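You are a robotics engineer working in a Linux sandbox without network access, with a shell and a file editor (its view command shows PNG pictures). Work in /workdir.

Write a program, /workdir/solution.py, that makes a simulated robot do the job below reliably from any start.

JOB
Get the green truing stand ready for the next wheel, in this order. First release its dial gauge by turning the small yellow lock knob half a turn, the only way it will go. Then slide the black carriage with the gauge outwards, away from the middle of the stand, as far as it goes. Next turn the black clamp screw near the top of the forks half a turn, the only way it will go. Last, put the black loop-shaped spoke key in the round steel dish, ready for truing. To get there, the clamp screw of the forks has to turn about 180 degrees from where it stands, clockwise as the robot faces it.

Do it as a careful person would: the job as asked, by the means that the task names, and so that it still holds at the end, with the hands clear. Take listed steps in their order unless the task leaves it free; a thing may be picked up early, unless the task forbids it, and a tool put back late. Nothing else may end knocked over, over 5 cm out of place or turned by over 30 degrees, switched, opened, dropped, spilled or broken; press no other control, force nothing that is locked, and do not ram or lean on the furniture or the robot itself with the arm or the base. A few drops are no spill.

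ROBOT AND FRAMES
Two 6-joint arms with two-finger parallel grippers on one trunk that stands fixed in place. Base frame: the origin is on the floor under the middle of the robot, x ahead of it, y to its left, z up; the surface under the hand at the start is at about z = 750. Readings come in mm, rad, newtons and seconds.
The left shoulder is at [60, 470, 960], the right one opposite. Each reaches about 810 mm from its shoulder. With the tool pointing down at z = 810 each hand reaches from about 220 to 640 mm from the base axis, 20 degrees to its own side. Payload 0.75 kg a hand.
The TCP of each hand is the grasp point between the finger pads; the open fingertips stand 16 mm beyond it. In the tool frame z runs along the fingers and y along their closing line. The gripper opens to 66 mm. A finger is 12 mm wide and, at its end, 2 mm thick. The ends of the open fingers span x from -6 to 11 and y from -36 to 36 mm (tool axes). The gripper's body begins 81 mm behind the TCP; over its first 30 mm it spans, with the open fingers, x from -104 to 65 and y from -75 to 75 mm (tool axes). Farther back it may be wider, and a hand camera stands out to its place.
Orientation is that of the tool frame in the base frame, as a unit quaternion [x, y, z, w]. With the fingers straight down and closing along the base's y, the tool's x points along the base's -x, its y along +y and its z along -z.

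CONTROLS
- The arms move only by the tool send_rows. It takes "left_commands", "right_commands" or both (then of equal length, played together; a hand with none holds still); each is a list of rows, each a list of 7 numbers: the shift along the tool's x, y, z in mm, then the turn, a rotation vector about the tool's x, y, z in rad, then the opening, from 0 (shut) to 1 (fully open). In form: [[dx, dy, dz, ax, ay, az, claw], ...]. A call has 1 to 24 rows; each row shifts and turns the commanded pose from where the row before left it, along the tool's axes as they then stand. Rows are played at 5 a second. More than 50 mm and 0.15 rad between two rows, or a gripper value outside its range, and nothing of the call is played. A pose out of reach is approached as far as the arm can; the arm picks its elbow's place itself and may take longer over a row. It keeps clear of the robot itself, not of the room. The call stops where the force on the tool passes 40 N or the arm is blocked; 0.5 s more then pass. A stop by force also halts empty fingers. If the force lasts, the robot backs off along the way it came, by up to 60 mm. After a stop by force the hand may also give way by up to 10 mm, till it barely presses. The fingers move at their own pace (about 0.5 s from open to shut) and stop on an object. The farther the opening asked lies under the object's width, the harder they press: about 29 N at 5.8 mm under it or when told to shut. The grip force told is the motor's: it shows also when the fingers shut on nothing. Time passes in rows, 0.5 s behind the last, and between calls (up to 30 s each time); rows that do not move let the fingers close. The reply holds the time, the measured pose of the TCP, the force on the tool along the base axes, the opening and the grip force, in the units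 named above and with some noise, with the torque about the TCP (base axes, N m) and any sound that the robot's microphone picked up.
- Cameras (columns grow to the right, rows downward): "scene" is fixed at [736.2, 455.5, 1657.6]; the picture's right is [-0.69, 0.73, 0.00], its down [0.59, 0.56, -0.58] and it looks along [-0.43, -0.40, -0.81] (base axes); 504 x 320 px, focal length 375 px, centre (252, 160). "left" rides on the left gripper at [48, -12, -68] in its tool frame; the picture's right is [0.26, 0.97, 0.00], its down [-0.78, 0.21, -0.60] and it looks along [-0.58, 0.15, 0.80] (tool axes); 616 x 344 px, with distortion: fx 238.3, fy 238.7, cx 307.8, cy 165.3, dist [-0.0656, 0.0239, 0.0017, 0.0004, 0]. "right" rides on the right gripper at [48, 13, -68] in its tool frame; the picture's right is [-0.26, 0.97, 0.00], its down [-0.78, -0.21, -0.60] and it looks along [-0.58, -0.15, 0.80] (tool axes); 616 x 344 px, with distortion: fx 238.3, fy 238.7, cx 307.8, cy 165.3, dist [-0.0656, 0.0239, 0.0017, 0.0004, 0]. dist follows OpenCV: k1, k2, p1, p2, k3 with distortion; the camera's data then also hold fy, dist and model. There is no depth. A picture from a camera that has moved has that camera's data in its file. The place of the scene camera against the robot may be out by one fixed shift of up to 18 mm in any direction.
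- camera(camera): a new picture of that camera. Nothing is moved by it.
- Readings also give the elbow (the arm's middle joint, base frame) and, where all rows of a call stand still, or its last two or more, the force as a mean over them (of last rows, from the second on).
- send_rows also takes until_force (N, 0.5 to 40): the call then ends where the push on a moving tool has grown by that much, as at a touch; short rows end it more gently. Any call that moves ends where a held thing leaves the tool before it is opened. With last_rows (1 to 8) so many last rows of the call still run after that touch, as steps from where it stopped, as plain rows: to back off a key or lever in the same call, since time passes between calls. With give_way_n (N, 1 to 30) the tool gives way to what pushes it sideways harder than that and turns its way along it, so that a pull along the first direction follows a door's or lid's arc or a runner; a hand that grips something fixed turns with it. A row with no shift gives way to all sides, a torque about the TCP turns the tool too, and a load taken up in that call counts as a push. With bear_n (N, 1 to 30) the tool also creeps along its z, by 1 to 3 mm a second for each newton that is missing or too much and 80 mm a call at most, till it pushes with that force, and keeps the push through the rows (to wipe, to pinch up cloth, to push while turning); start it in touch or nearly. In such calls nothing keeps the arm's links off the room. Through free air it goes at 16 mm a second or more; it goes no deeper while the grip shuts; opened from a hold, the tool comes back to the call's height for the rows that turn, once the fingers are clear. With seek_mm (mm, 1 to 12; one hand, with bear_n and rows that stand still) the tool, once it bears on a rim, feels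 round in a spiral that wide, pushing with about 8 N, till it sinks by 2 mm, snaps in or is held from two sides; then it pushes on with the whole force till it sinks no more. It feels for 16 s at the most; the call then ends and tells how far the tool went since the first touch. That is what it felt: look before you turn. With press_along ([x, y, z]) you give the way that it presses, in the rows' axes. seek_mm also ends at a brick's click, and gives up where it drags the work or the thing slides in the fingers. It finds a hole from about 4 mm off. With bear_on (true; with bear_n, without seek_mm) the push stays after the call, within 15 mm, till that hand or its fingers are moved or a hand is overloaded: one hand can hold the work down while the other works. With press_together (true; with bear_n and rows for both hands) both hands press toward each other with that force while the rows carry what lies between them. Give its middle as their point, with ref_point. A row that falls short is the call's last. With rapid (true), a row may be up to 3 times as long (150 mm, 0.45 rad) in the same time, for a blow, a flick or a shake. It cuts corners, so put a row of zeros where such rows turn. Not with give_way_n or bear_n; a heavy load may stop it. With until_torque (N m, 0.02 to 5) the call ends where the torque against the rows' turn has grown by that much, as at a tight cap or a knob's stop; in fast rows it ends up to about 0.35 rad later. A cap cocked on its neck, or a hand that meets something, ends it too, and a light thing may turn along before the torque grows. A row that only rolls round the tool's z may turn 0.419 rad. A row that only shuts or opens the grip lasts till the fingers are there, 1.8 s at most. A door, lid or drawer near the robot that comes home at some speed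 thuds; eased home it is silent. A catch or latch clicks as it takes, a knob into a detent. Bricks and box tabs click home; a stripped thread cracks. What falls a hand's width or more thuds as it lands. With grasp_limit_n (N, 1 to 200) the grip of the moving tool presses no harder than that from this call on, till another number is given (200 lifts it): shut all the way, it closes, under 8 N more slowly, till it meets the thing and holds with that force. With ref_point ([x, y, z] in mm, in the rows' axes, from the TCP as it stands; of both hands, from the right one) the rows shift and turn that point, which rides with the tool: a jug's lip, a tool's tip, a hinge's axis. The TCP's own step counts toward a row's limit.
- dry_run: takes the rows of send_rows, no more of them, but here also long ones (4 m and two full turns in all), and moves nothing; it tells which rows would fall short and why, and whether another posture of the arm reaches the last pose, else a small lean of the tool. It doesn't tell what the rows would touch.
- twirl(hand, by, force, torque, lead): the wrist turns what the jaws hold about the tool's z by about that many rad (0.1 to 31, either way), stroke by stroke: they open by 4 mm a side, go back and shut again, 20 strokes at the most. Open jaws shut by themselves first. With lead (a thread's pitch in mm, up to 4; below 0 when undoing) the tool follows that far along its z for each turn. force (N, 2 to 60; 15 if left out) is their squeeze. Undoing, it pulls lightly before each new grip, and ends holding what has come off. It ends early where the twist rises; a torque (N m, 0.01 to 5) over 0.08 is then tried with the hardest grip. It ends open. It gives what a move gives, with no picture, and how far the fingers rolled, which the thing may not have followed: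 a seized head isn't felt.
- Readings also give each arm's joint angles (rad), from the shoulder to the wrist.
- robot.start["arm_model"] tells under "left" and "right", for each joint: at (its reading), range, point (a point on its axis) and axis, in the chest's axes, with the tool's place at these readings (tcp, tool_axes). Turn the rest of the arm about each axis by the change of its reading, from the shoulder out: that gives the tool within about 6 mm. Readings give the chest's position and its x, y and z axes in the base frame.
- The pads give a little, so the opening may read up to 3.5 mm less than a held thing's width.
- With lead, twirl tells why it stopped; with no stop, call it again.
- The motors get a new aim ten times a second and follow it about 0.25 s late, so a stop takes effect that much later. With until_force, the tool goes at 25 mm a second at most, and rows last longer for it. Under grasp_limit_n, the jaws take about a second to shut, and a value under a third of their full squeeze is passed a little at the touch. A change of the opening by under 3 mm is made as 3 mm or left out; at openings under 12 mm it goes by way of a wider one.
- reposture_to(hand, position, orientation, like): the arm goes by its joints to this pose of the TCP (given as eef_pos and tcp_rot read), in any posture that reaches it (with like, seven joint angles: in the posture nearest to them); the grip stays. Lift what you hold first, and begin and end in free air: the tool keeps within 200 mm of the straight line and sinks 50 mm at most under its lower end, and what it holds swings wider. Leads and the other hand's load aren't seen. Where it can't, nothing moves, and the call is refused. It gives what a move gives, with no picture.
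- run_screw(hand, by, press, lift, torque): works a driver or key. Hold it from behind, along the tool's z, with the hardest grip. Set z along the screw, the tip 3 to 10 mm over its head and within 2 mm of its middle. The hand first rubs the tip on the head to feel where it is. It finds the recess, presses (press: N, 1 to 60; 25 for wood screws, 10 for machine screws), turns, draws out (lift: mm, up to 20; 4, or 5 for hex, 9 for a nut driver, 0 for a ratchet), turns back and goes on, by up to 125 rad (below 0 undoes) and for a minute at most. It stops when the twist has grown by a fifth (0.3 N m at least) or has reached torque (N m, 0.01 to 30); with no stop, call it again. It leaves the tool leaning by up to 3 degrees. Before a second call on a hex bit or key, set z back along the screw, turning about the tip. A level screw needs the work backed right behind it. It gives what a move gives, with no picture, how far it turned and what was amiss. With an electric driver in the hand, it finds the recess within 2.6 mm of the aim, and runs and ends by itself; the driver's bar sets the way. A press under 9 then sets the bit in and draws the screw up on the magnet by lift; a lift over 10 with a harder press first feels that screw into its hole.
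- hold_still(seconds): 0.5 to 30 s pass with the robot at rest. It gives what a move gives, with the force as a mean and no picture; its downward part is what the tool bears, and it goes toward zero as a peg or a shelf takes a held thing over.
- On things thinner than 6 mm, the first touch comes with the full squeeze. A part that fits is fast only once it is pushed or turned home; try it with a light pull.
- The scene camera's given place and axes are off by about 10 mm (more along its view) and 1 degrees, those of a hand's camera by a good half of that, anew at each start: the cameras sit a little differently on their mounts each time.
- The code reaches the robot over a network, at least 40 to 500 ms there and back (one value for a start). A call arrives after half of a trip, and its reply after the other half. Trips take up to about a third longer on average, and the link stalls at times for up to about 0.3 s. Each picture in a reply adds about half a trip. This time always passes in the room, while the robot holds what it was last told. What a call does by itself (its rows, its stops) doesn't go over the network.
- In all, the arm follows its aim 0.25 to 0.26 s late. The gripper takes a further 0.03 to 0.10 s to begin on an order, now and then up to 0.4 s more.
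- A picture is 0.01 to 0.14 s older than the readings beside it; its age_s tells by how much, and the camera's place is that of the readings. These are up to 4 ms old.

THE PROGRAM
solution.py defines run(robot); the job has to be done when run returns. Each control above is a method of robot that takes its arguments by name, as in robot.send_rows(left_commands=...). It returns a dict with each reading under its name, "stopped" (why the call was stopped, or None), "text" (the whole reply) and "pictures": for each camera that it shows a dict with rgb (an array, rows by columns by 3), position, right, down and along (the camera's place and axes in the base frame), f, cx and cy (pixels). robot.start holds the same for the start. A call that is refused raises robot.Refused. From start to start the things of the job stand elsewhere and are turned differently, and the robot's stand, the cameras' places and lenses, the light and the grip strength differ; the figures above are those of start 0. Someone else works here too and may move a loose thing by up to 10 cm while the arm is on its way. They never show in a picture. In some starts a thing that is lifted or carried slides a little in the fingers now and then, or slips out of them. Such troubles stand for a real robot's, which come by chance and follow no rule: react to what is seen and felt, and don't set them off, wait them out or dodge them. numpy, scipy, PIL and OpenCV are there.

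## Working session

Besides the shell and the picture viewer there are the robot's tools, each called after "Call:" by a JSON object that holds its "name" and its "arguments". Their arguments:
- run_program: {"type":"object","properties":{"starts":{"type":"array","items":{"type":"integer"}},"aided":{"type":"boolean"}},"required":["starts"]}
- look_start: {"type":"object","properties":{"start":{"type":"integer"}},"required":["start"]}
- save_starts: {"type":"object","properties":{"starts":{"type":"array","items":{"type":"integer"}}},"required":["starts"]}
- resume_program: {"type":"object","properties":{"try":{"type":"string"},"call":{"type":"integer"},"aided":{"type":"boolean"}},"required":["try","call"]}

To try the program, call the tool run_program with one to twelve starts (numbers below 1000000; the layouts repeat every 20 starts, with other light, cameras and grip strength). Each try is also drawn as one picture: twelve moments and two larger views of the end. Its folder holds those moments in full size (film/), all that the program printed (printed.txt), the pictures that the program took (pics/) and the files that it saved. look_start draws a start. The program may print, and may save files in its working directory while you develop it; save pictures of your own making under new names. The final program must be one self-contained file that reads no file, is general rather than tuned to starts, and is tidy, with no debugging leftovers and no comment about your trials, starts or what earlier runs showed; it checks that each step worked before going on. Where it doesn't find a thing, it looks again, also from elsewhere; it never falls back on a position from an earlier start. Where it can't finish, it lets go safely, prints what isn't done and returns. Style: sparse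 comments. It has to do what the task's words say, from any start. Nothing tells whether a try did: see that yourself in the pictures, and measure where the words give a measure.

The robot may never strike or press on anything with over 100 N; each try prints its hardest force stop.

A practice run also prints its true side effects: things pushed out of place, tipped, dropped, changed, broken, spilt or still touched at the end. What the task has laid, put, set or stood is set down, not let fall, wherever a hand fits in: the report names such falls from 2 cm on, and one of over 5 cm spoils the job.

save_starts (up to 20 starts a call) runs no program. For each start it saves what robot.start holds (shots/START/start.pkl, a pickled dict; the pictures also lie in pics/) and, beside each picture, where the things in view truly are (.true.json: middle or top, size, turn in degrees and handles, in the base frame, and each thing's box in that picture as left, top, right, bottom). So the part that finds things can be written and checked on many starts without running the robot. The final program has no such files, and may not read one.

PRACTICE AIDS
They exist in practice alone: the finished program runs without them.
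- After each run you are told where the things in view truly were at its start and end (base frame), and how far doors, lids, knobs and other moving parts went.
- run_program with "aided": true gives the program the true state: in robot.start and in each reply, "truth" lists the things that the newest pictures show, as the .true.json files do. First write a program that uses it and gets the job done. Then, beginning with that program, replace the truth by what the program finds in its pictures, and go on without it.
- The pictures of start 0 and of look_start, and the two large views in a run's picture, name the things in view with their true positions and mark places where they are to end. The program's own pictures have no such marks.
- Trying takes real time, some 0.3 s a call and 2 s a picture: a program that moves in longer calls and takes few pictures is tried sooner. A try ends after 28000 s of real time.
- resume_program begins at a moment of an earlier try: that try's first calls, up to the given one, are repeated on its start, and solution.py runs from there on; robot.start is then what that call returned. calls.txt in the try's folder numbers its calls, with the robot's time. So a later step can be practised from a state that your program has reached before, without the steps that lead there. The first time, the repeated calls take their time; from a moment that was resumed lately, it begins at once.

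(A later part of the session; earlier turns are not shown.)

```bash
cd /workdir && wc -l src/*.py && cat runs/017_start158/log.txt | head -120
```

```text
   190 src/arm.py
   154 src/arm_old.py
    61 src/cam.py
    34 src/devlog.py
    82 src/e1.py
    86 src/e2.py
    57 src/e3.py
    37 src/e4.py
    48 src/e5.py
    56 src/e6.py
    62 src/e7.py
    21 src/e8.py
    25 src/e9.py
   119 src/find.py
   243 src/fit.py
    33 src/hand.py
   223 src/job.py
   201 src/job_old.py
   234 src/key.py
   215 src/key_old.py
    81 src/kin.py
    50 src/main.py
   104 src/stand.py
  2416 total
left mount 0.37 [ 50.9 -17.8 -68.2] [ 45.7 -11.1 -66.3]
right mount 0.53 [ 47.7  12.6 -64.2] [ 47.2  13.5 -67.5]
stand [ 546.1 -128.2  750. ] [ 547.7 -104.4  750. ] [0.4 1.7]
  parked [-0.7 -1.   2.9] [-0.  0.  0.  0.  0. -0. -0.] 4.9
== put the spoke key in the dish
  look at [591. 239. 750.]
    spot Dish 0.97 0.45 [598.  256.3 750. ] -0 [ 0.3  0.3 -0.3] [ 0.3 -0.3  0. ]
    in dish [(0.41, 100), (0.37, 91), (0.33, 67), (0.32, 79)]
  look at [312. 168. 750.]
    not spotted
  look at [330. 300. 750.]
    not spotted
  look at [290. 130. 750.]
    spot Key 0.77 0.58 [286.9  75.2 750. ] -151 [ 0.5  0.2 -0.9] [ 0.2 -0.4  0. ]
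    spot Key 0.80 0.52 [283.3  74.1 750. ] -145 [ 0.6  0.1 -0.7] [ 0.1 -0.5  0. ]
pick (array([ -6. , -18.3,   0. ]), 3.141592653589793, 10) 95.73266312467527
    spot Key 0.70 0.61 [293.3  86.  750. ] -150 [0.8 0.3 5. ] [ 0.3 -0.7  0. ]
    spot Key 0.82 0.63 [297.8  86.  750. ] -150 [0.6 0.3 6.1] [ 0.4 -0.6 -0. ]
  down [ 0.6 -0.3  8.2] lag [ 0  1 -5] F [ 0 -4 11] 12 w 25.4
  down [ 0.8 -0.6  8.2] lag [ 2 -3 -5] F [-6  7 15] 18 w 26.1
  parked [-1.   2.   3.9] [ 0.  0.  0. -0.  0. -0.  0.] 52.1
  look at [598.  256.3 750. ]
    spot Dish 0.94 0.42 [598.6 256.5 750. ] -0 [0. 0. 0.] [0. 0. 0.]
    in dish [(0.4, 91), (0.38, 99), (0.36, 67), (0.28, 89)]
  look at [295.5 103.7 750. ]
    spot Key 0.77 0.51 [284.7  73.8 750. ] -144 [ 0.1 -0.1  0.1] [-0.1 -0.1 -0. ]
pick (array([ -6. , -18.3,   0. ]), 3.141592653589793, 10) 96.13907784836265
    spot Key 0.76 0.60 [292.   86.4 750. ] -149 [0.3 0.2 5.4] [ 0.3 -0.3 -0. ]
    spot Key 0.81 0.64 [297.   86.4 750. ] -150 [0.2 0.4 6.3] [ 0.4 -0.2 -0. ]
  down [-1.6 -0.5  8.2] lag [10 -1 -5] F [-12   8  28] 31 w 26.9
  down [-2.   0.2  8.1] lag [10  4 -7] F [-18  17  22] 33 w 25.7
  parked [-1.2  2.1  6.4] [ 0.  0.  0. -0. -0.  0.  0.] 101.5
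  look at [598.6 256.5 750. ]
    spot Dish 0.94 0.44 [599.5 255.9 750. ] -0 [ 0.7 -0.6 -3.4] [-0.6 -0.7 -0. ]
    in dish [(0.4, 97), (0.38, 90), (0.33, 65), (0.29, 89)]
  look at [291.  105.5 750. ]
    spot Key 0.76 0.49 [286.5  72.5 750. ] -145 [ 0.8 -0.8 -3.9] [-0.7 -0.8  0. ]
pick (array([ -6. , -18.3,   0. ]), 3.141592653589793, 10) 95.68301609436617
    spot Key 0.63 0.55 [293.3  83.8 750. ] -150 [ 1.3 -0.4  3.3] [-0.4 -1.2 -0. ]
    spot Key 0.76 0.63 [297.9  85.3 750. ] -150 [ 1.2 -0.2  5.5] [-0.1 -1.1 -0. ]
  down [-1.7  0.9  7.7] lag [ 4  1 -6] F [-6  2 24] 24 w 21.8
  down [-1.2  0.5  7.6] lag [ 5  0 -9] F [-9  6 31] 33 w 21.1
  parked [-0.4  0.6  6.7] [ 0.  0.  0.  0. -0.  0.  0.] 149.9
  look at [599.5 255.9 750. ]
    spot Dish 0.94 0.41 [598.6 257.2 750. ] 0 [0. 0. 0.] [0. 0. 0.]
    in dish [(0.39, 90), (0.39, 98), (0.35, 66), (0.28, 89)]
  look at [291.8 105.9 750. ]
    spot Key 0.75 0.54 [283.4  76.3 750. ] -145 [ 0.1 -0.1  0.3] [-0.1 -0.1 -0. ]
pick (array([ -6. , -18.3,   0. ]), 3.141592653589793, 10) 95.93949412180656
    spot Key 0.74 0.59 [291.3  88.4 750. ] -149 [0.3 0.1 4.8] [ 0.1 -0.3 -0. ]
    spot Key 0.78 0.64 [295.   88.8 750. ] -148 [0.2 0.3 6. ] [ 0.3 -0.2 -0. ]
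  down [-1.5 -1.2  8. ] lag [13 -1 -5] F [-14   8  27] 31 w 26.5
  down [-1.4 -1.2  8. ] lag [14  1 -7] F [-18  14  30] 38 w 26.9
  parked [-0.8  1.2  7.1] [ 0.  0.  0.  0. -0. -0.  0.] 198.2
  look at [598.6 257.2 750. ]
    spot Dish 0.93 0.44 [598.7 256.8 750. ] -0 [ 0.2 -0.3 -1.8] [-0.3 -0.2  0. ]
    in dish [(0.41, 97), (0.4, 90), (0.33, 65), (0.29, 88)]
  look at [288.7 107.2 750. ]
    spot Key 0.76 0.54 [283.8  75.2 750. ] -145 [ 0.3 -0.4 -1.6] [-0.4 -0.3 -0. ]
pick (array([ -6. , -18.3,   0. ]), 3.141592653589793, 10) 95.86151392079199
    spot Key 0.67 0.56 [291.1  86.9 750. ] -146 [ 0.7 -0.2  4.5] [-0.1 -0.7 -0. ]
    spot Key 0.82 0.63 [294.9  88.1 750. ] -146 [ 0.6 -0.1  6. ] [-0.  -0.6 -0. ]
  down [-1.  -1.1  7.9] lag [ 9  6 -4] F [-16  10  16] 24 w 25.0
  down [-0.9 -1.3  7.9] lag [10  8 -7] F [-16  10  20] 27 w 25.0
  parked [-1.   1.9  7.6] [ 0.  0.  0.  0. -0. -0.  0.] 245.3
  look at [598.7 256.8 750. ]
    spot Dish 0.93 0.42 [599.6 256.9 750. ] 0 [ 0.5 -0.3 -2.1] [-0.3 -0.5  0. ]
    in dish [(0.38, 99), (0.38, 91), (0.35, 66), (0.31, 89)]
  look at [288.6 105.6 750. ]
    spot Key 0.75 0.52 [283.9  76.6 750. ] -144 [ 0.7 -0.4 -2.4] [-0.4 -0.6  0. ]
pick (array([ -6. , -18.3,   0. ]), 3.141592653589793, 10) 96.06632507677023
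    spot Key 0.66 0.53 [291.7  87.1 750. ] -146 [ 1.1 -0.2  3.6] [-0.2 -1.1 -0. ]
    spot Key 0.78 0.63 [295.5  88.3 750. ] -148 [1.1 0.  5.7] [ 0.1 -1.  -0. ]
  down [ 0.3 -3.5  7.5] lag [12  3 -4] F [-17   8  25] 31 w 25.7
  down [-0.2 -2.2  7.7] lag [11 10 -7] F [-16   5  18] 25 w 24.2
  parked [-0.9  1.6  6.5] [ 0.  0.  0.  0. -0. -0.  0.] 294.9
  look at [599.6 256.9 750. ]
    spot Dish 0.94 0.43 [598.9 256.9 750. ] 0 [ 0.4 -0.4 -2.6] [-0.4 -0.4 -0. ]
    in dish [(0.41, 97), (0.41, 90), (0.34, 65), (0.29, 89)]
  look at [290.4 105.1 750. ]
    spot Key 0.77 0.54 [283.5  76.1 750. ] -144 [ 0.5 -0.5 -2.8] [-0.5 -0.5  0. ]
pick (array([ -6. , -18.3,   0. ]), 3.141592653589793, 10) 96.21749680405638
    spot Key 0.63 0.56 [290.9  86.8 750. ] -146 [ 1.  -0.2  3.6] [-0.2 -0.9 -0. ]
    spot Key 0.78 0.63 [295.2  88.2 750. ] -146 [ 0.8 -0.1  5.9] [-0.  -0.8 -0. ]
  down [ 0.7 -0.9  7.9] lag [ 4 -3 -5] F [-6  5 23] 24 w 26.1
  down [ 0.2 -0.6  7.9] lag [ 2  1 -7] F [-10  14  19] 26 w 25.4
  parked [-0.9  0.8  5.5] [ 0.  0.  0. -0. -0.  0.  0.] 345.3
  look at [598.9 256.9 750. ]
    spot Dish 0.94 0.41 [599.6 257.1 750. ] 0 [0. 0. 0.] [0. 0. 0.]
    in dish [(0.39, 98), (0.39, 91), (0.36, 66), (0.31, 90)]
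  look at [290.4 106.2 750. ]
    spot Key 0.74 0.54 [283.   76.3 750. ] -144 [ 0.1 -0.1  0.1] [-0.1 -0.1  0. ]
pick (array([ -6. , -18.3,   0. ]), 3.141592653589793, 10) 96.02176860813935
    spot Key 0.71 0.61 [290.4  88.5 750. ] -148 [0.3 0.2 5.4] [ 0.2 -0.3 -0. ]
    spot Key 0.76 0.62 [295.3  89.2 750. ] -147 [0.2 0.4 6.6] [ 0.4 -0.2 -0. ]
left STOP stopped in row 2 (left hand): the force on the tool passed its limit at 40 N (the readings are from after the stop); the commanded pose is now the measured one [] [-2.2  1.4  6.3]
  down [-3.3  1.   8.9] lag [0 0 0] F [-2  1  6] 7 w 25.0
  parked [ 0.6 -0.9  3.7] [-0.  0.  0.  0.  0. -0. -0.] 390.5
SETBACK Traceback (most recent call last):
  File "solution.py", line 1376, in run
    step(hand, stand)
    ~~~~^^^^^^^^^^^^^
  File "solution.py", line 1340, in put_key_in_dish
    raise Failed("the spoke key would not stay in the fingers")
<run_path>.Failed: the spoke key would not stay in the fingers

  parked [ 1.4 -1.3  3.6] [-0.  0.  0.  0.  0.  0. -0.] 393.8
== put the spoke key in the dish
  look at [591. 239. 750.]
    spot Dish 0.94 0.43 [591.  253.7 750. ] 0 [0.4 0.2 2.7] [ 0.2 -0.4  0. ]
    in dish [(0.36, 80), (0.33, 75), (0.31, 83), (0.26, 65)]
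  look at [278.  46. 750.]
    spot Key 0.79 0.57 [280.4  76.2 750. ] -145 [0.5 0.  3.5] [ 0.  -0.4  0. ]
pick (array([ -6. , -18.3,   0. ]), 3.141592653589793, 10) 95.695777520392
    spot Key 0.82 0.62 [291.5  88.8 750. ] -146 [0.6 0.2 6.5] [ 0.2 -0.6 -0. ]
    spot Key 0.87 0.63 [295.5  88.9 750. ] -146 [0.3 0.3 6.2] [ 0.3 -0.3 -0. ]
  down [0.1 0.3 7.8] lag [16  8 -4] F [-20   8  19] 28 w 25.7
  down [0.2 0.1 7.7] lag [16  8 -7] F [-21  10  24] 33 w 25.7
  parked [-0.  -0.3  6.2] [-0.  0.  0.  0. -0.  0.  0.] 446.0
  look at [591.  253.7 750. ]
```

```bash
cd /workdir && cat src/arm.py
```

```text
# How far each joint's command must lead it, backwards and forwards, before it moves (rad).
DEAD_BAND = np.array([(-2, 2), (-31, 7), (-3, 5), (-2, 2), (-3, 1), (-2, 2)]) / 1000

PARKING = np.array([290.0, 320.0, 1070.0])
# Beyond this stretch the elbow is so straight that its friction reads as a large force.
EASY_STRETCH = 560.0


class Failed(Exception):
    pass


class Hand:
    """One arm. Poses are true ones: the readings plus the error that the camera has shown."""

    def __init__(self, robot, name):
        self.robot, self.name = robot, name
        self.chain = Chain(robot.start, name)
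        self.take(robot.start)
        self.aim = self.read
        self.claw = 1.0
        self.shift, self.twist = np.zeros(3), np.eye(3)
        self.shoulder, self.home = self.chain.point[1], self.joints
        self.mount = self.find_mount(View(robot.start["pictures"][name]))

    def take(self, reply):
        self.read = (np.array(reply[self.name + "_eef_pos"], float),
                     Rot.from_quat(reply[self.name + "_tcp_rot"]).as_matrix())
        self.joints = np.array(reply[self.name + "_joint angles"], float)
        self.width = float(reply[self.name + "_gripper_width"])
        self.force = np.array(reply[self.name + "_ft_force"], float)
        self.moment = np.array(reply[self.name + "_moment"], float)
        self.reply = reply

    @property
    def pose(self):
        return self.read[0] + self.shift, self.twist @ self.read[1]

    def as_read(self, p, R):
        return p - self.shift, self.twist.T @ R

    def play(self, aims, width=None, step=25.0, turn=0.12, rest=0, **options):
        """Moves the commanded pose through aims, given as readings. Tells whether it was stopped short."""
        if width is not None:
            self.claw = float(np.clip(width / OPEN, 0, 1))
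        rows = []
        p, R = self.aim
        for p1, R1 in aims:
            w = rotvec(R.T @ R1)
            n = max(1, int(np.ceil(max(np.linalg.norm(p1 - p) / step, np.linalg.norm(w) / turn))))
            for k in range(n):
                rows.append([*(rot(w * k / n).T @ R.T @ (p1 - p) / n), *(w / n), self.claw])
            p, R = p1, R1
        rows += [[0, 0, 0, 0, 0, 0, self.claw]] * rest
        self.aim = p, R
        for k in range(0, len(rows), 24):
            commands = {self.name + "_commands": np.array(rows[k:k + 24], float).tolist()}
            self.take(self.robot.send_rows(**commands, **options))
            trace(self, len(rows))  # DEV
            if self.reply["stopped"] or f"{self.name} hand out of reach" in self.reply["text"]:
                log(self.name, 'STOP', self.reply["stopped"], [v for k, v in self.reply.items() if 'out of reach' in k], self.force)  # DEV
                self.aim = self.read
                return True
        return False

    def can_reach(self, *poses):
        rows, (p, R) = [], self.aim
        for pose in poses:
            p1, R1 = self.as_read(*pose)
            rows.append([*(R.T @ (p1 - p)), *rotvec(R.T @ R1), self.claw])
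            p, R = p1, R1
        return "fall short" not in self.robot.dry_run(**{self.name + "_commands": np.array(rows).tolist()})["text"]

    def move(self, *poses, **options):
        if self.play([self.as_read(*pose) for pose in poses], **options):
            raise Failed(f"the {self.name} arm was stopped on its way")

    def grip(self, width):
        self.play([self.aim], width, rest=2)

    def stretch(self, p, R):
        """How far the wrist lies from the shoulder at a pose of the tool."""
        return np.linalg.norm(p - 200 * R[:, 2] - self.shoulder)

    def strained(self):
        """Whether the tool meets real resistance; the elbow's friction reads as a force along the arm."""
        along = unit(self.read[0] - 200 * self.read[1][:, 2] - self.shoulder)
        return np.linalg.norm(np.cross(self.force, along)) > 25 or np.linalg.norm(self.force) > 37.5

    def place_of(self, point):
        p, R = self.pose
        return p + R @ point

    def steer(self, point, target, R, held=False, **options):
        """One step that brings a point of the tool to a target, aiming each joint past its friction.

        A held tool starts afresh from where it is, so that no side load builds up."""
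        arm = self.pose[1] @ point
        miss = np.r_[target - self.place_of(point), rotvec(R @ self.pose[1].T)]
        J = self.chain.jacobian(self.joints)
        lag = before = damped_inverse(J) @ gap(self.read, self.aim)
        weight = np.r_[np.ones(3), np.full(3, 80.0 if held else 35.0)]

        def solve(damping):
            q = self.joints.copy()
            for _ in range(4):
                J, moved = self.chain.jacobian(q), gap(self.chain.fk(self.joints), self.chain.fk(q))
                lever = rot(moved[3:]) @ arm
                moved[:3] += lever - arm
                B = np.vstack([J[:3] + np.cross(J[3:].T, lever).T, J[3:]]) * weight[:, None]
                pull = B.T @ (weight * (miss - moved)) - damping * (q - self.joints)[self.chain.live]
                q[self.chain.live] += np.linalg.solve(B.T @ B + np.diag(damping), pull)
            return (q - self.joints)[self.chain.live]

        need = solve(np.array([30, 30, 30, 30, 30, 9.0]))
        if -0.012 < need[1] < 0.004:
            need = solve(np.array([30, 1e8, 30, 30, 30, 9.0]))
        low, high = DEAD_BAND.T
        if held:
            lag = np.clip(lag, low, high)
        lag = np.where(need > 0.0015, np.maximum(lag, high), np.where(need < -0.0015, np.minimum(lag, low), lag))
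        if abs(need[1]) <= 0.0015:
            lag[1] = np.clip(lag[1], -0.012, 0.002)
        aims = []
        for change in (lag, lag + need) if abs(lag[1] - before[1]) > 0.008 else (lag + need,):
            q = self.joints.copy()
            q[self.chain.live] += change
            step = gap(self.chain.fk(self.joints), self.chain.fk(q))
            aims.append((self.read[0] + step[:3], rot(step[3:]) @ self.read[1]))
        self.note = dict(need=need, lag=lag, held=held, miss=miss, two=len(aims))  # DEV
        return self.play(aims, step=8.0, turn=0.05, rest=1, **options)

    def settle(self, point, target, R, tol=0.8):
        """Steers until the point is at the target, asking a little less of each further step."""
        for slack in np.arange(1, 3.2, 0.3):
            if (np.linalg.norm(target - self.place_of(point)) < tol * slack
                    and np.linalg.norm(rotvec(R @ self.pose[1].T)) < 0.07):
                return True
            if self.steer(point, target, R):
                break
        return False

    def relax(self):
        self.steer(np.zeros(3), *self.pose, held=True)

    def back_out(self, distance):
        p, R = self.pose
        self.steer(np.zeros(3), p - distance * R[:, 2], R)

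    def withdraw(self):
        """Lets go, backs out along the fingers, rises and parks in front of the shoulder."""
        p, R = self.pose
        if p[2] < PARKING[2] - 40:
            self.relax()
            self.grip(self.width + 6)
            p = p - 60 * R[:, 2]
            self.play([self.as_read(p, R), self.as_read([*p[:2], PARKING[2]], R)])
        goal = self.chain.ik(PARKING * [1, np.sign(self.shoulder[1]), 1], frame(-Z, Y), self.home)[0]
        path = [self.chain.fk(q)[:2] for q in np.linspace(self.joints, goal, 9)[1:]]
        self.play([(np.maximum(p, [-np.inf, -np.inf, PARKING[2]]), R) for p, R in path], OPEN, step=35.0, turn=0.14)
        self.shift, self.twist = np.zeros(3), np.eye(3)
        # Rows that fell short leave the commanded pose uncertain; naming it outright settles that.
        p, R = self.chain.fk(goal)[:2]
        with suppress(self.robot.Refused):
            self.take(self.robot.reposture_to(hand=self.name, position=p.tolist(), like=goal.tolist(),
                                              orientation=Rot.from_matrix(R).as_quat().tolist()))
            self.aim = p, R
            log('  parked', self.aim[0] - self.read[0], self.joints - goal, self.reply['time_s'])  # DEV

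    def find_mount(self, view):
        """Finds the camera's true place on the hand from the outlines of the fingers."""
        p, R = self.read
        R, t = R.T @ view.R, R.T @ (view.t - p)
        *found, score = PoseFit(view, fingers(self.width), R, t, t, 0.5, 4.0).solve(40, 3)
        log(self.name, 'mount %.2f' % score, found[1], t)  # DEV
        return found if score > 0.3 else (R, t)

    def look(self):
        reply = self.robot.camera(camera=self.name)
        TRUTH.update({t['name']: t for t in (reply.get('truth') or [])})  # DEV
        view = View(reply["pictures"][self.name])
        p, R = self.pose
        view.R, view.t = R @ self.mount[0], p + R @ self.mount[1]
        view.covered = finger_mask(view, self.width, *self.mount)
        return view

    def correct(self, t, R):
        """Takes the camera to be truly at this pose."""
        R = R @ self.mount[0].T
        self.shift, self.twist = t - R @ self.mount[1] - self.read[0], R @ self.read[1].T
```

```bash
cd /workdir && cat src/key.py src/main.py
```

```text
# Where the loop's wire can be pinched, and its direction there, in the key's frame.
PINCHES = [(np.array([-6, 18.3, 0]), 0.0), (np.array([-6, -18.3, 0]), 0.0), (np.array([-23.5, 0, 0]), np.pi / 2)]
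KEY_OPENING = 24.0
PAD_END = np.array([2.9, 0.0, TIP_Z])
CARRY_HEIGHT = DISH_HEIGHT + 18


def bearing(hand, place):
    return np.arctan2(*(place - hand.shoulder)[1::-1])


def wrapped(angle):
    return (angle + np.pi) % (2 * np.pi) - np.pi


class Downward:
    """The fingertips on a place from above. Seen along the heading, the camera rides behind them
    and the tilt (degrees) points them ahead."""

    def __init__(self, place, heading, tilt):
        self.place, self.heading, self.tilt = np.asarray(place, float), heading, tilt
        self.R = rot(Z * heading) @ rot(-Y * np.radians(tilt)) @ frame(-Z, Y)
        self.tip = PAD_END + 5 * np.sign(tilt) * X

    def pose(self, out=0.0):
        return self.place - self.R @ (self.tip + out * Z), self.R

    def awkwardness(self, hand, others):
        """Grows as the hand comes near other things, reaches far out or turns far round."""
        p, R = self.pose()
        points = p + hull(KEY_OPENING + 8, hand.mount) @ R.T
        clearance = min(thing.clearance(points) for thing in others)
        turn = abs(np.degrees(wrapped(self.heading - bearing(hand, self.place))))
        return (max(20 - clearance, 0) + 3 * max(8 - clearance, 0) + max(hand.stretch(p, R) - EASY_STRETCH + 10, 0)
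                + 0.15 * abs(self.tilt) + 0.02 * turn + 2 * max(turn - 105, 0))


def pinching(key, point, heading, tilt):
    along = rot(Z * heading)[:, 0] * -5 * np.sign(tilt)
    return Downward(key.origin + key.axes @ (point + along), key.yaw + heading, tilt)


def holds_key(hand):
    return 1.5 < hand.width < 16


def look_over(hand, stand, place):
    """Brings the camera to where it sees a place on the bench from above, clear of the fingers."""
    heading = bearing(hand, place)
    ahead, nearer = rot(Z * heading)[:, 0], 55 * holds_key(hand)
    options = [Downward([*place[:2], BENCH + height] - (behind - nearer) * ahead, heading, tilt)
               for height, behind, tilt in ((160, 50, 0), (160, 100, 10), (160, 160, 22), (220, 120, 10))]
    hand.move(min(options, key=lambda option: option.awkwardness(hand, [stand])).pose(), rest=2)


def spot(hand, stand, finder, near, reach):
    """Looks for a loose thing around a place; its size and shape also correct the hand's height and tilt."""
    view = hand.look()
    keep('spot', view, near=near, finder=str(finder))  # DEV
    for thing in finder(view, near, reach):
        if thing.score > 0.5 and not stand.hides(thing.origin, view.t):
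            t, R, score = fit_thing(view, thing, np.array([1.5, 1.5, 6.0]), 5.0)
            log('    spot %s %.2f %.2f' % (type(thing).__name__, thing.score, score), thing.origin, '%.0f' % np.degrees(thing.yaw), end=' ')  # DEV
            if score > thing.least_fit:
                if score > 0.42:
                    hand.correct(t, R)
                log(hand.shift, np.degrees(rotvec(hand.twist)))  # DEV
                return thing
    log('    not spotted')  # DEV
    return None


def search(hand, stand, finder, last_seen=None):
    """Looks for a loose thing where it was last seen, where the scene camera hints, then all over the bench."""
    def places():
        if last_seen is not None:
            yield last_seen
        scene = View(hand.robot.camera(camera="scene")["pictures"]["scene"])
        keep('scene', scene)  # DEV
        for thing in finder(scene, np.array([420, 200, BENCH]), 280):
            if (thing.score > 0.3 and not stand.hides(thing.origin, scene.t)
                    and 200 < np.linalg.norm((thing.origin - hand.shoulder)[:2]) < 720):
                yield thing.origin
        for x, y in ((330, 300), (290, 130), (450, 180), (570, 200), (540, 350), (420, 430), (250, 20)):
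            yield np.array([x, y, BENCH])

    for place in places():
        log('  look at', place)  # DEV
        look_over(hand, stand, place)
        thing = spot(hand, stand, finder, place, 170)
        if thing and np.linalg.norm(thing.origin - place) > 50:
            look_over(hand, stand, thing.origin)
            thing = spot(hand, stand, finder, thing.origin, 130)
        if thing:
            return thing
    raise Failed(f"the {'spoke key' if finder is keys_in else 'steel dish'} was not found")


def touch_down(hand, goal):
    """Lowers the fingertips in small steps until they sink no more. Tells whether that is near the goal."""
    hand.settle(goal.tip, goal.place + 8 * Z, goal.R, tol=1.5)
    heights = [hand.place_of(goal.tip)[2]]
    while len(heights) < 12 and (len(heights) < 3 or heights[-3] - heights[-1] > 1.2):
        stopped = hand.steer(goal.tip, np.array([*goal.place[:2], heights[-1] - 2.5]), goal.R)
        heights.append(hand.place_of(goal.tip)[2])
        log('  down', hand.place_of(goal.tip) - goal.place, *state(hand))  # DEV
        if stopped:
            break
    hand.relax()
    return heights[-1] < goal.place[2] + 7


def choose_drop(hand, stand, dish, grasp, heading):
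    """How to set the key on the dish's floor, with the hand near its present heading."""
    ahead = bearing(hand, dish.origin)
    options = []
    for short in (0, 10, 20):
        for aim in ahead + np.radians(np.arange(-90, 91, 30)):
            drop = pinching(Key(dish.origin - short * rot(Z * ahead)[:, 0], aim - grasp[1]), *grasp)
            drop.place += DISH_FLOOR * Z
            swing = abs(np.degrees(wrapped(aim - heading)))
            cost = drop.awkwardness(hand, [stand, dish]) + 0.2 * short + 0.02 * swing + max(swing - 100, 0)
            options.append((cost, drop))
    return min(options, key=lambda option: option[0])


def choose_grasp(hand, stand, key, dish):
    """The pinch (point, heading, tilt) that best suits both taking the key and setting it down."""
    def cost(grasp):
        pick = pinching(key, *grasp)
        own = pick.awkwardness(hand, [stand, dish]) + 3 * (grasp[0][1] == 0)
        return own + (choose_drop(hand, stand, dish, grasp, pick.heading)[0] if own < 60 else 1000)

    grasps = [(point, heading + turn, tilt)
              for point, heading in PINCHES for turn in (0, np.pi) for tilt in range(-20, 31, 10)]
    for grasp in sorted(grasps, key=cost)[:20]:
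        pick = pinching(key, *grasp)
        p, R = pick.pose(-10)
        # The margin towards the robot's body covers what a closer look may still change.
        if hand.can_reach(pick.pose(150), (p, R), (p - 14 * unit([*p[:2], 0]), R)):
            return grasp
        log('  cannot', grasp)  # DEV
    raise Failed("the spoke key lies out of reach")


def pick_key(hand, stand, key, grasp):
    """Pinches the key and lifts it a little. Tells whether it is held."""
    goal = pinching(key, *grasp)
    log('pick', grasp, np.degrees(wrapped(goal.heading - bearing(hand, key.origin))))  # DEV
    hand.move(goal.pose(150))
    for out in (70, 40):
        hand.settle(goal.tip, goal.place - out * goal.R[:, 2], goal.R, tol=2)
        seen = spot(hand, stand, keys_in, key.origin, 40)
        if not seen or np.linalg.norm(seen.origin - key.origin) > 25 or abs(wrapped(seen.yaw - key.yaw)) > 0.35:
            return False
        key, goal = seen, pinching(seen, *grasp)
    hand.grip(KEY_OPENING)
    if not touch_down(hand, goal):
        return False
    hand.shift[2] += goal.place[2] - hand.place_of(goal.tip)[2]
    hand.grip(0)
    log('  shut', *state(hand))  # DEV
    hand.steer(goal.tip, goal.place + 15 * Z, goal.R)
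    log('  lifted', hand.place_of(goal.tip) - goal.place, *state(hand))  # DEV
    return holds_key(hand)


def heading_of(hand):
    side = hand.pose[1][:, 1]
    return np.arctan2(-side[0], side[1])


def carry(hand, goal):
    """Takes the key to just above a goal, low but clear of the dish's rim. Tells whether it is still held."""
    here, heading = hand.place_of(goal.tip), heading_of(hand)
    way, swing = (goal.place - here)[:2], wrapped(goal.heading - heading)
    legs = int(max(np.linalg.norm(way) / 60, abs(swing) / 0.5)) + 1
    for share in np.arange(here[2] > BENCH + CARRY_HEIGHT - 8, legs + 1) / legs:
        if not holds_key(hand):
            break
        stop = Downward([*(here[:2] + share * way), BENCH + CARRY_HEIGHT], heading + share * swing, goal.tilt)
        if hand.steer(stop.tip, stop.place, stop.R):
            raise Failed("the arm was stopped while it carried the key")
        log('  carried', hand.place_of(goal.tip), *state(hand))  # DEV
    return holds_key(hand)


def lay_key(hand, stand, dish, grasp):
    """Carries the key round the stand, makes sure of the dish's place and sets the key on its floor."""
    own = stand.to_own(hand.place_of(PAD_END), stand.axes)[0]
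    if own[1] < PLATE[1] + 70:
        aside = stand.origin + stand.axes @ [own[0], PLATE[1] + 70, 0]
        carry(hand, Downward(aside, heading_of(hand), grasp[2]))
    for _ in range(4):
        drop = choose_drop(hand, stand, dish, grasp, heading_of(hand))[1]
        if not carry(hand, drop):
            return
        seen = spot(hand, stand, dishes_in, dish.origin, 120) or search(hand, stand, dishes_in, dish.origin)
        moved = seen.origin - dish.origin
        dish.put(seen.origin, 0.0)
        drop.place += moved
        if np.linalg.norm((hand.place_of(drop.tip) - drop.place)[:2]) < 25:
            if carry(hand, drop) and not touch_down(hand, drop):
                continue
            log('  release', *state(hand))  # DEV
            hand.grip(hand.width + 12)
            return
    raise Failed("the steel dish did not stay in place")


def put_back(hand, goal):
    if holds_key(hand):
        p, R = hand.pose
        hand.move(([*p[:2], BENCH + 175], R), goal.pose(160), goal.pose(40))
        touch_down(hand, goal)


def put_key_in_dish(hand, stand):
    dish_place = key_place = None
    for _ in range(8):
        dish = search(hand, stand, dishes_in, dish_place)
        if shows_key_in(hand.look(), dish):
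            return
        key = search(hand, stand, keys_in, key_place)
        grasp = choose_grasp(hand, stand, key, dish)
        if pick_key(hand, stand, key, grasp):
            try:
                lay_key(hand, stand, dish, grasp)
            except Failed:
                put_back(hand, pinching(key, *grasp))
                raise
        dish_place, key_place = dish.origin, np.array([*hand.pose[0][:2], BENCH])
        hand.withdraw()
    raise Failed("the spoke key would not stay in the fingers")
def find_stand(robot, hands, pictures):
    """Places the stand by the scene camera and a hand's camera, and by more pictures if those miss it."""
    views = [View(pictures[name]) for name in ("scene", "right")]
    for attempt in range(3):
        found = [stand for stand in map(stand_in, views) if stand]
        if found:
            log('stand', *[s.origin for s in found], np.degrees([s.yaw for s in found]))  # DEV
            return np.mean([stand.origin for stand in found], 0), found[0].yaw
        views = [View(robot.camera(camera="scene")["pictures"]["scene"])]
        for hand in hands:
            hand.withdraw()
            heading = bearing(hand, np.array([450.0 + 100 * attempt, 0, 0]))
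            hand.move(Downward(hand.pose[0], heading, 10 * attempt).pose(), rest=2)
            views.append(hand.look())
    raise Failed("the truing stand was not found")


def run(robot):
    left, right = Hand(robot, "left"), Hand(robot, "right")
    steps = [("release the gauge's lock knob", left, release_knob),
             ("slide the carriage outwards", left, slide_carriage),
             ("turn the clamp screw half a turn", right, turn_screw),
             ("put the spoke key in the dish", left, put_key_in_dish)]
    steps = steps[FIRST:LAST]  # DEV
    setbacks = 0
    try:
        stand = Stand(*find_stand(robot, (left, right), robot.start["pictures"]))
        if FIRST >= 2 and RESUMED: stand.knob, stand.slide = np.pi, 40.0  # DEV
        right.withdraw()
        while steps:
            _, hand, step = steps[0]
            log('==', steps[0][0])  # DEV
            try:
                step(hand, stand)
                steps.pop(0)
                setbacks = 0
            except (Failed, robot.Refused):
                log('SETBACK', traceback.format_exc())  # DEV
                setbacks += 1
                if setbacks == 3:
                    raise
            finally:
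                hand.withdraw()
            if setbacks:
                scene = View(robot.camera(camera="scene")["pictures"]["scene"])
                seen = stand_in(scene)
                if seen and np.linalg.norm(seen.origin - stand.origin) > 35:
                    stand.put(seen.origin, seen.yaw)
    except (Failed, robot.Refused) as why:
        print(f"Stopped, as {why}. Not done: {'; '.join(text for text, _, _ in steps)}.")
```

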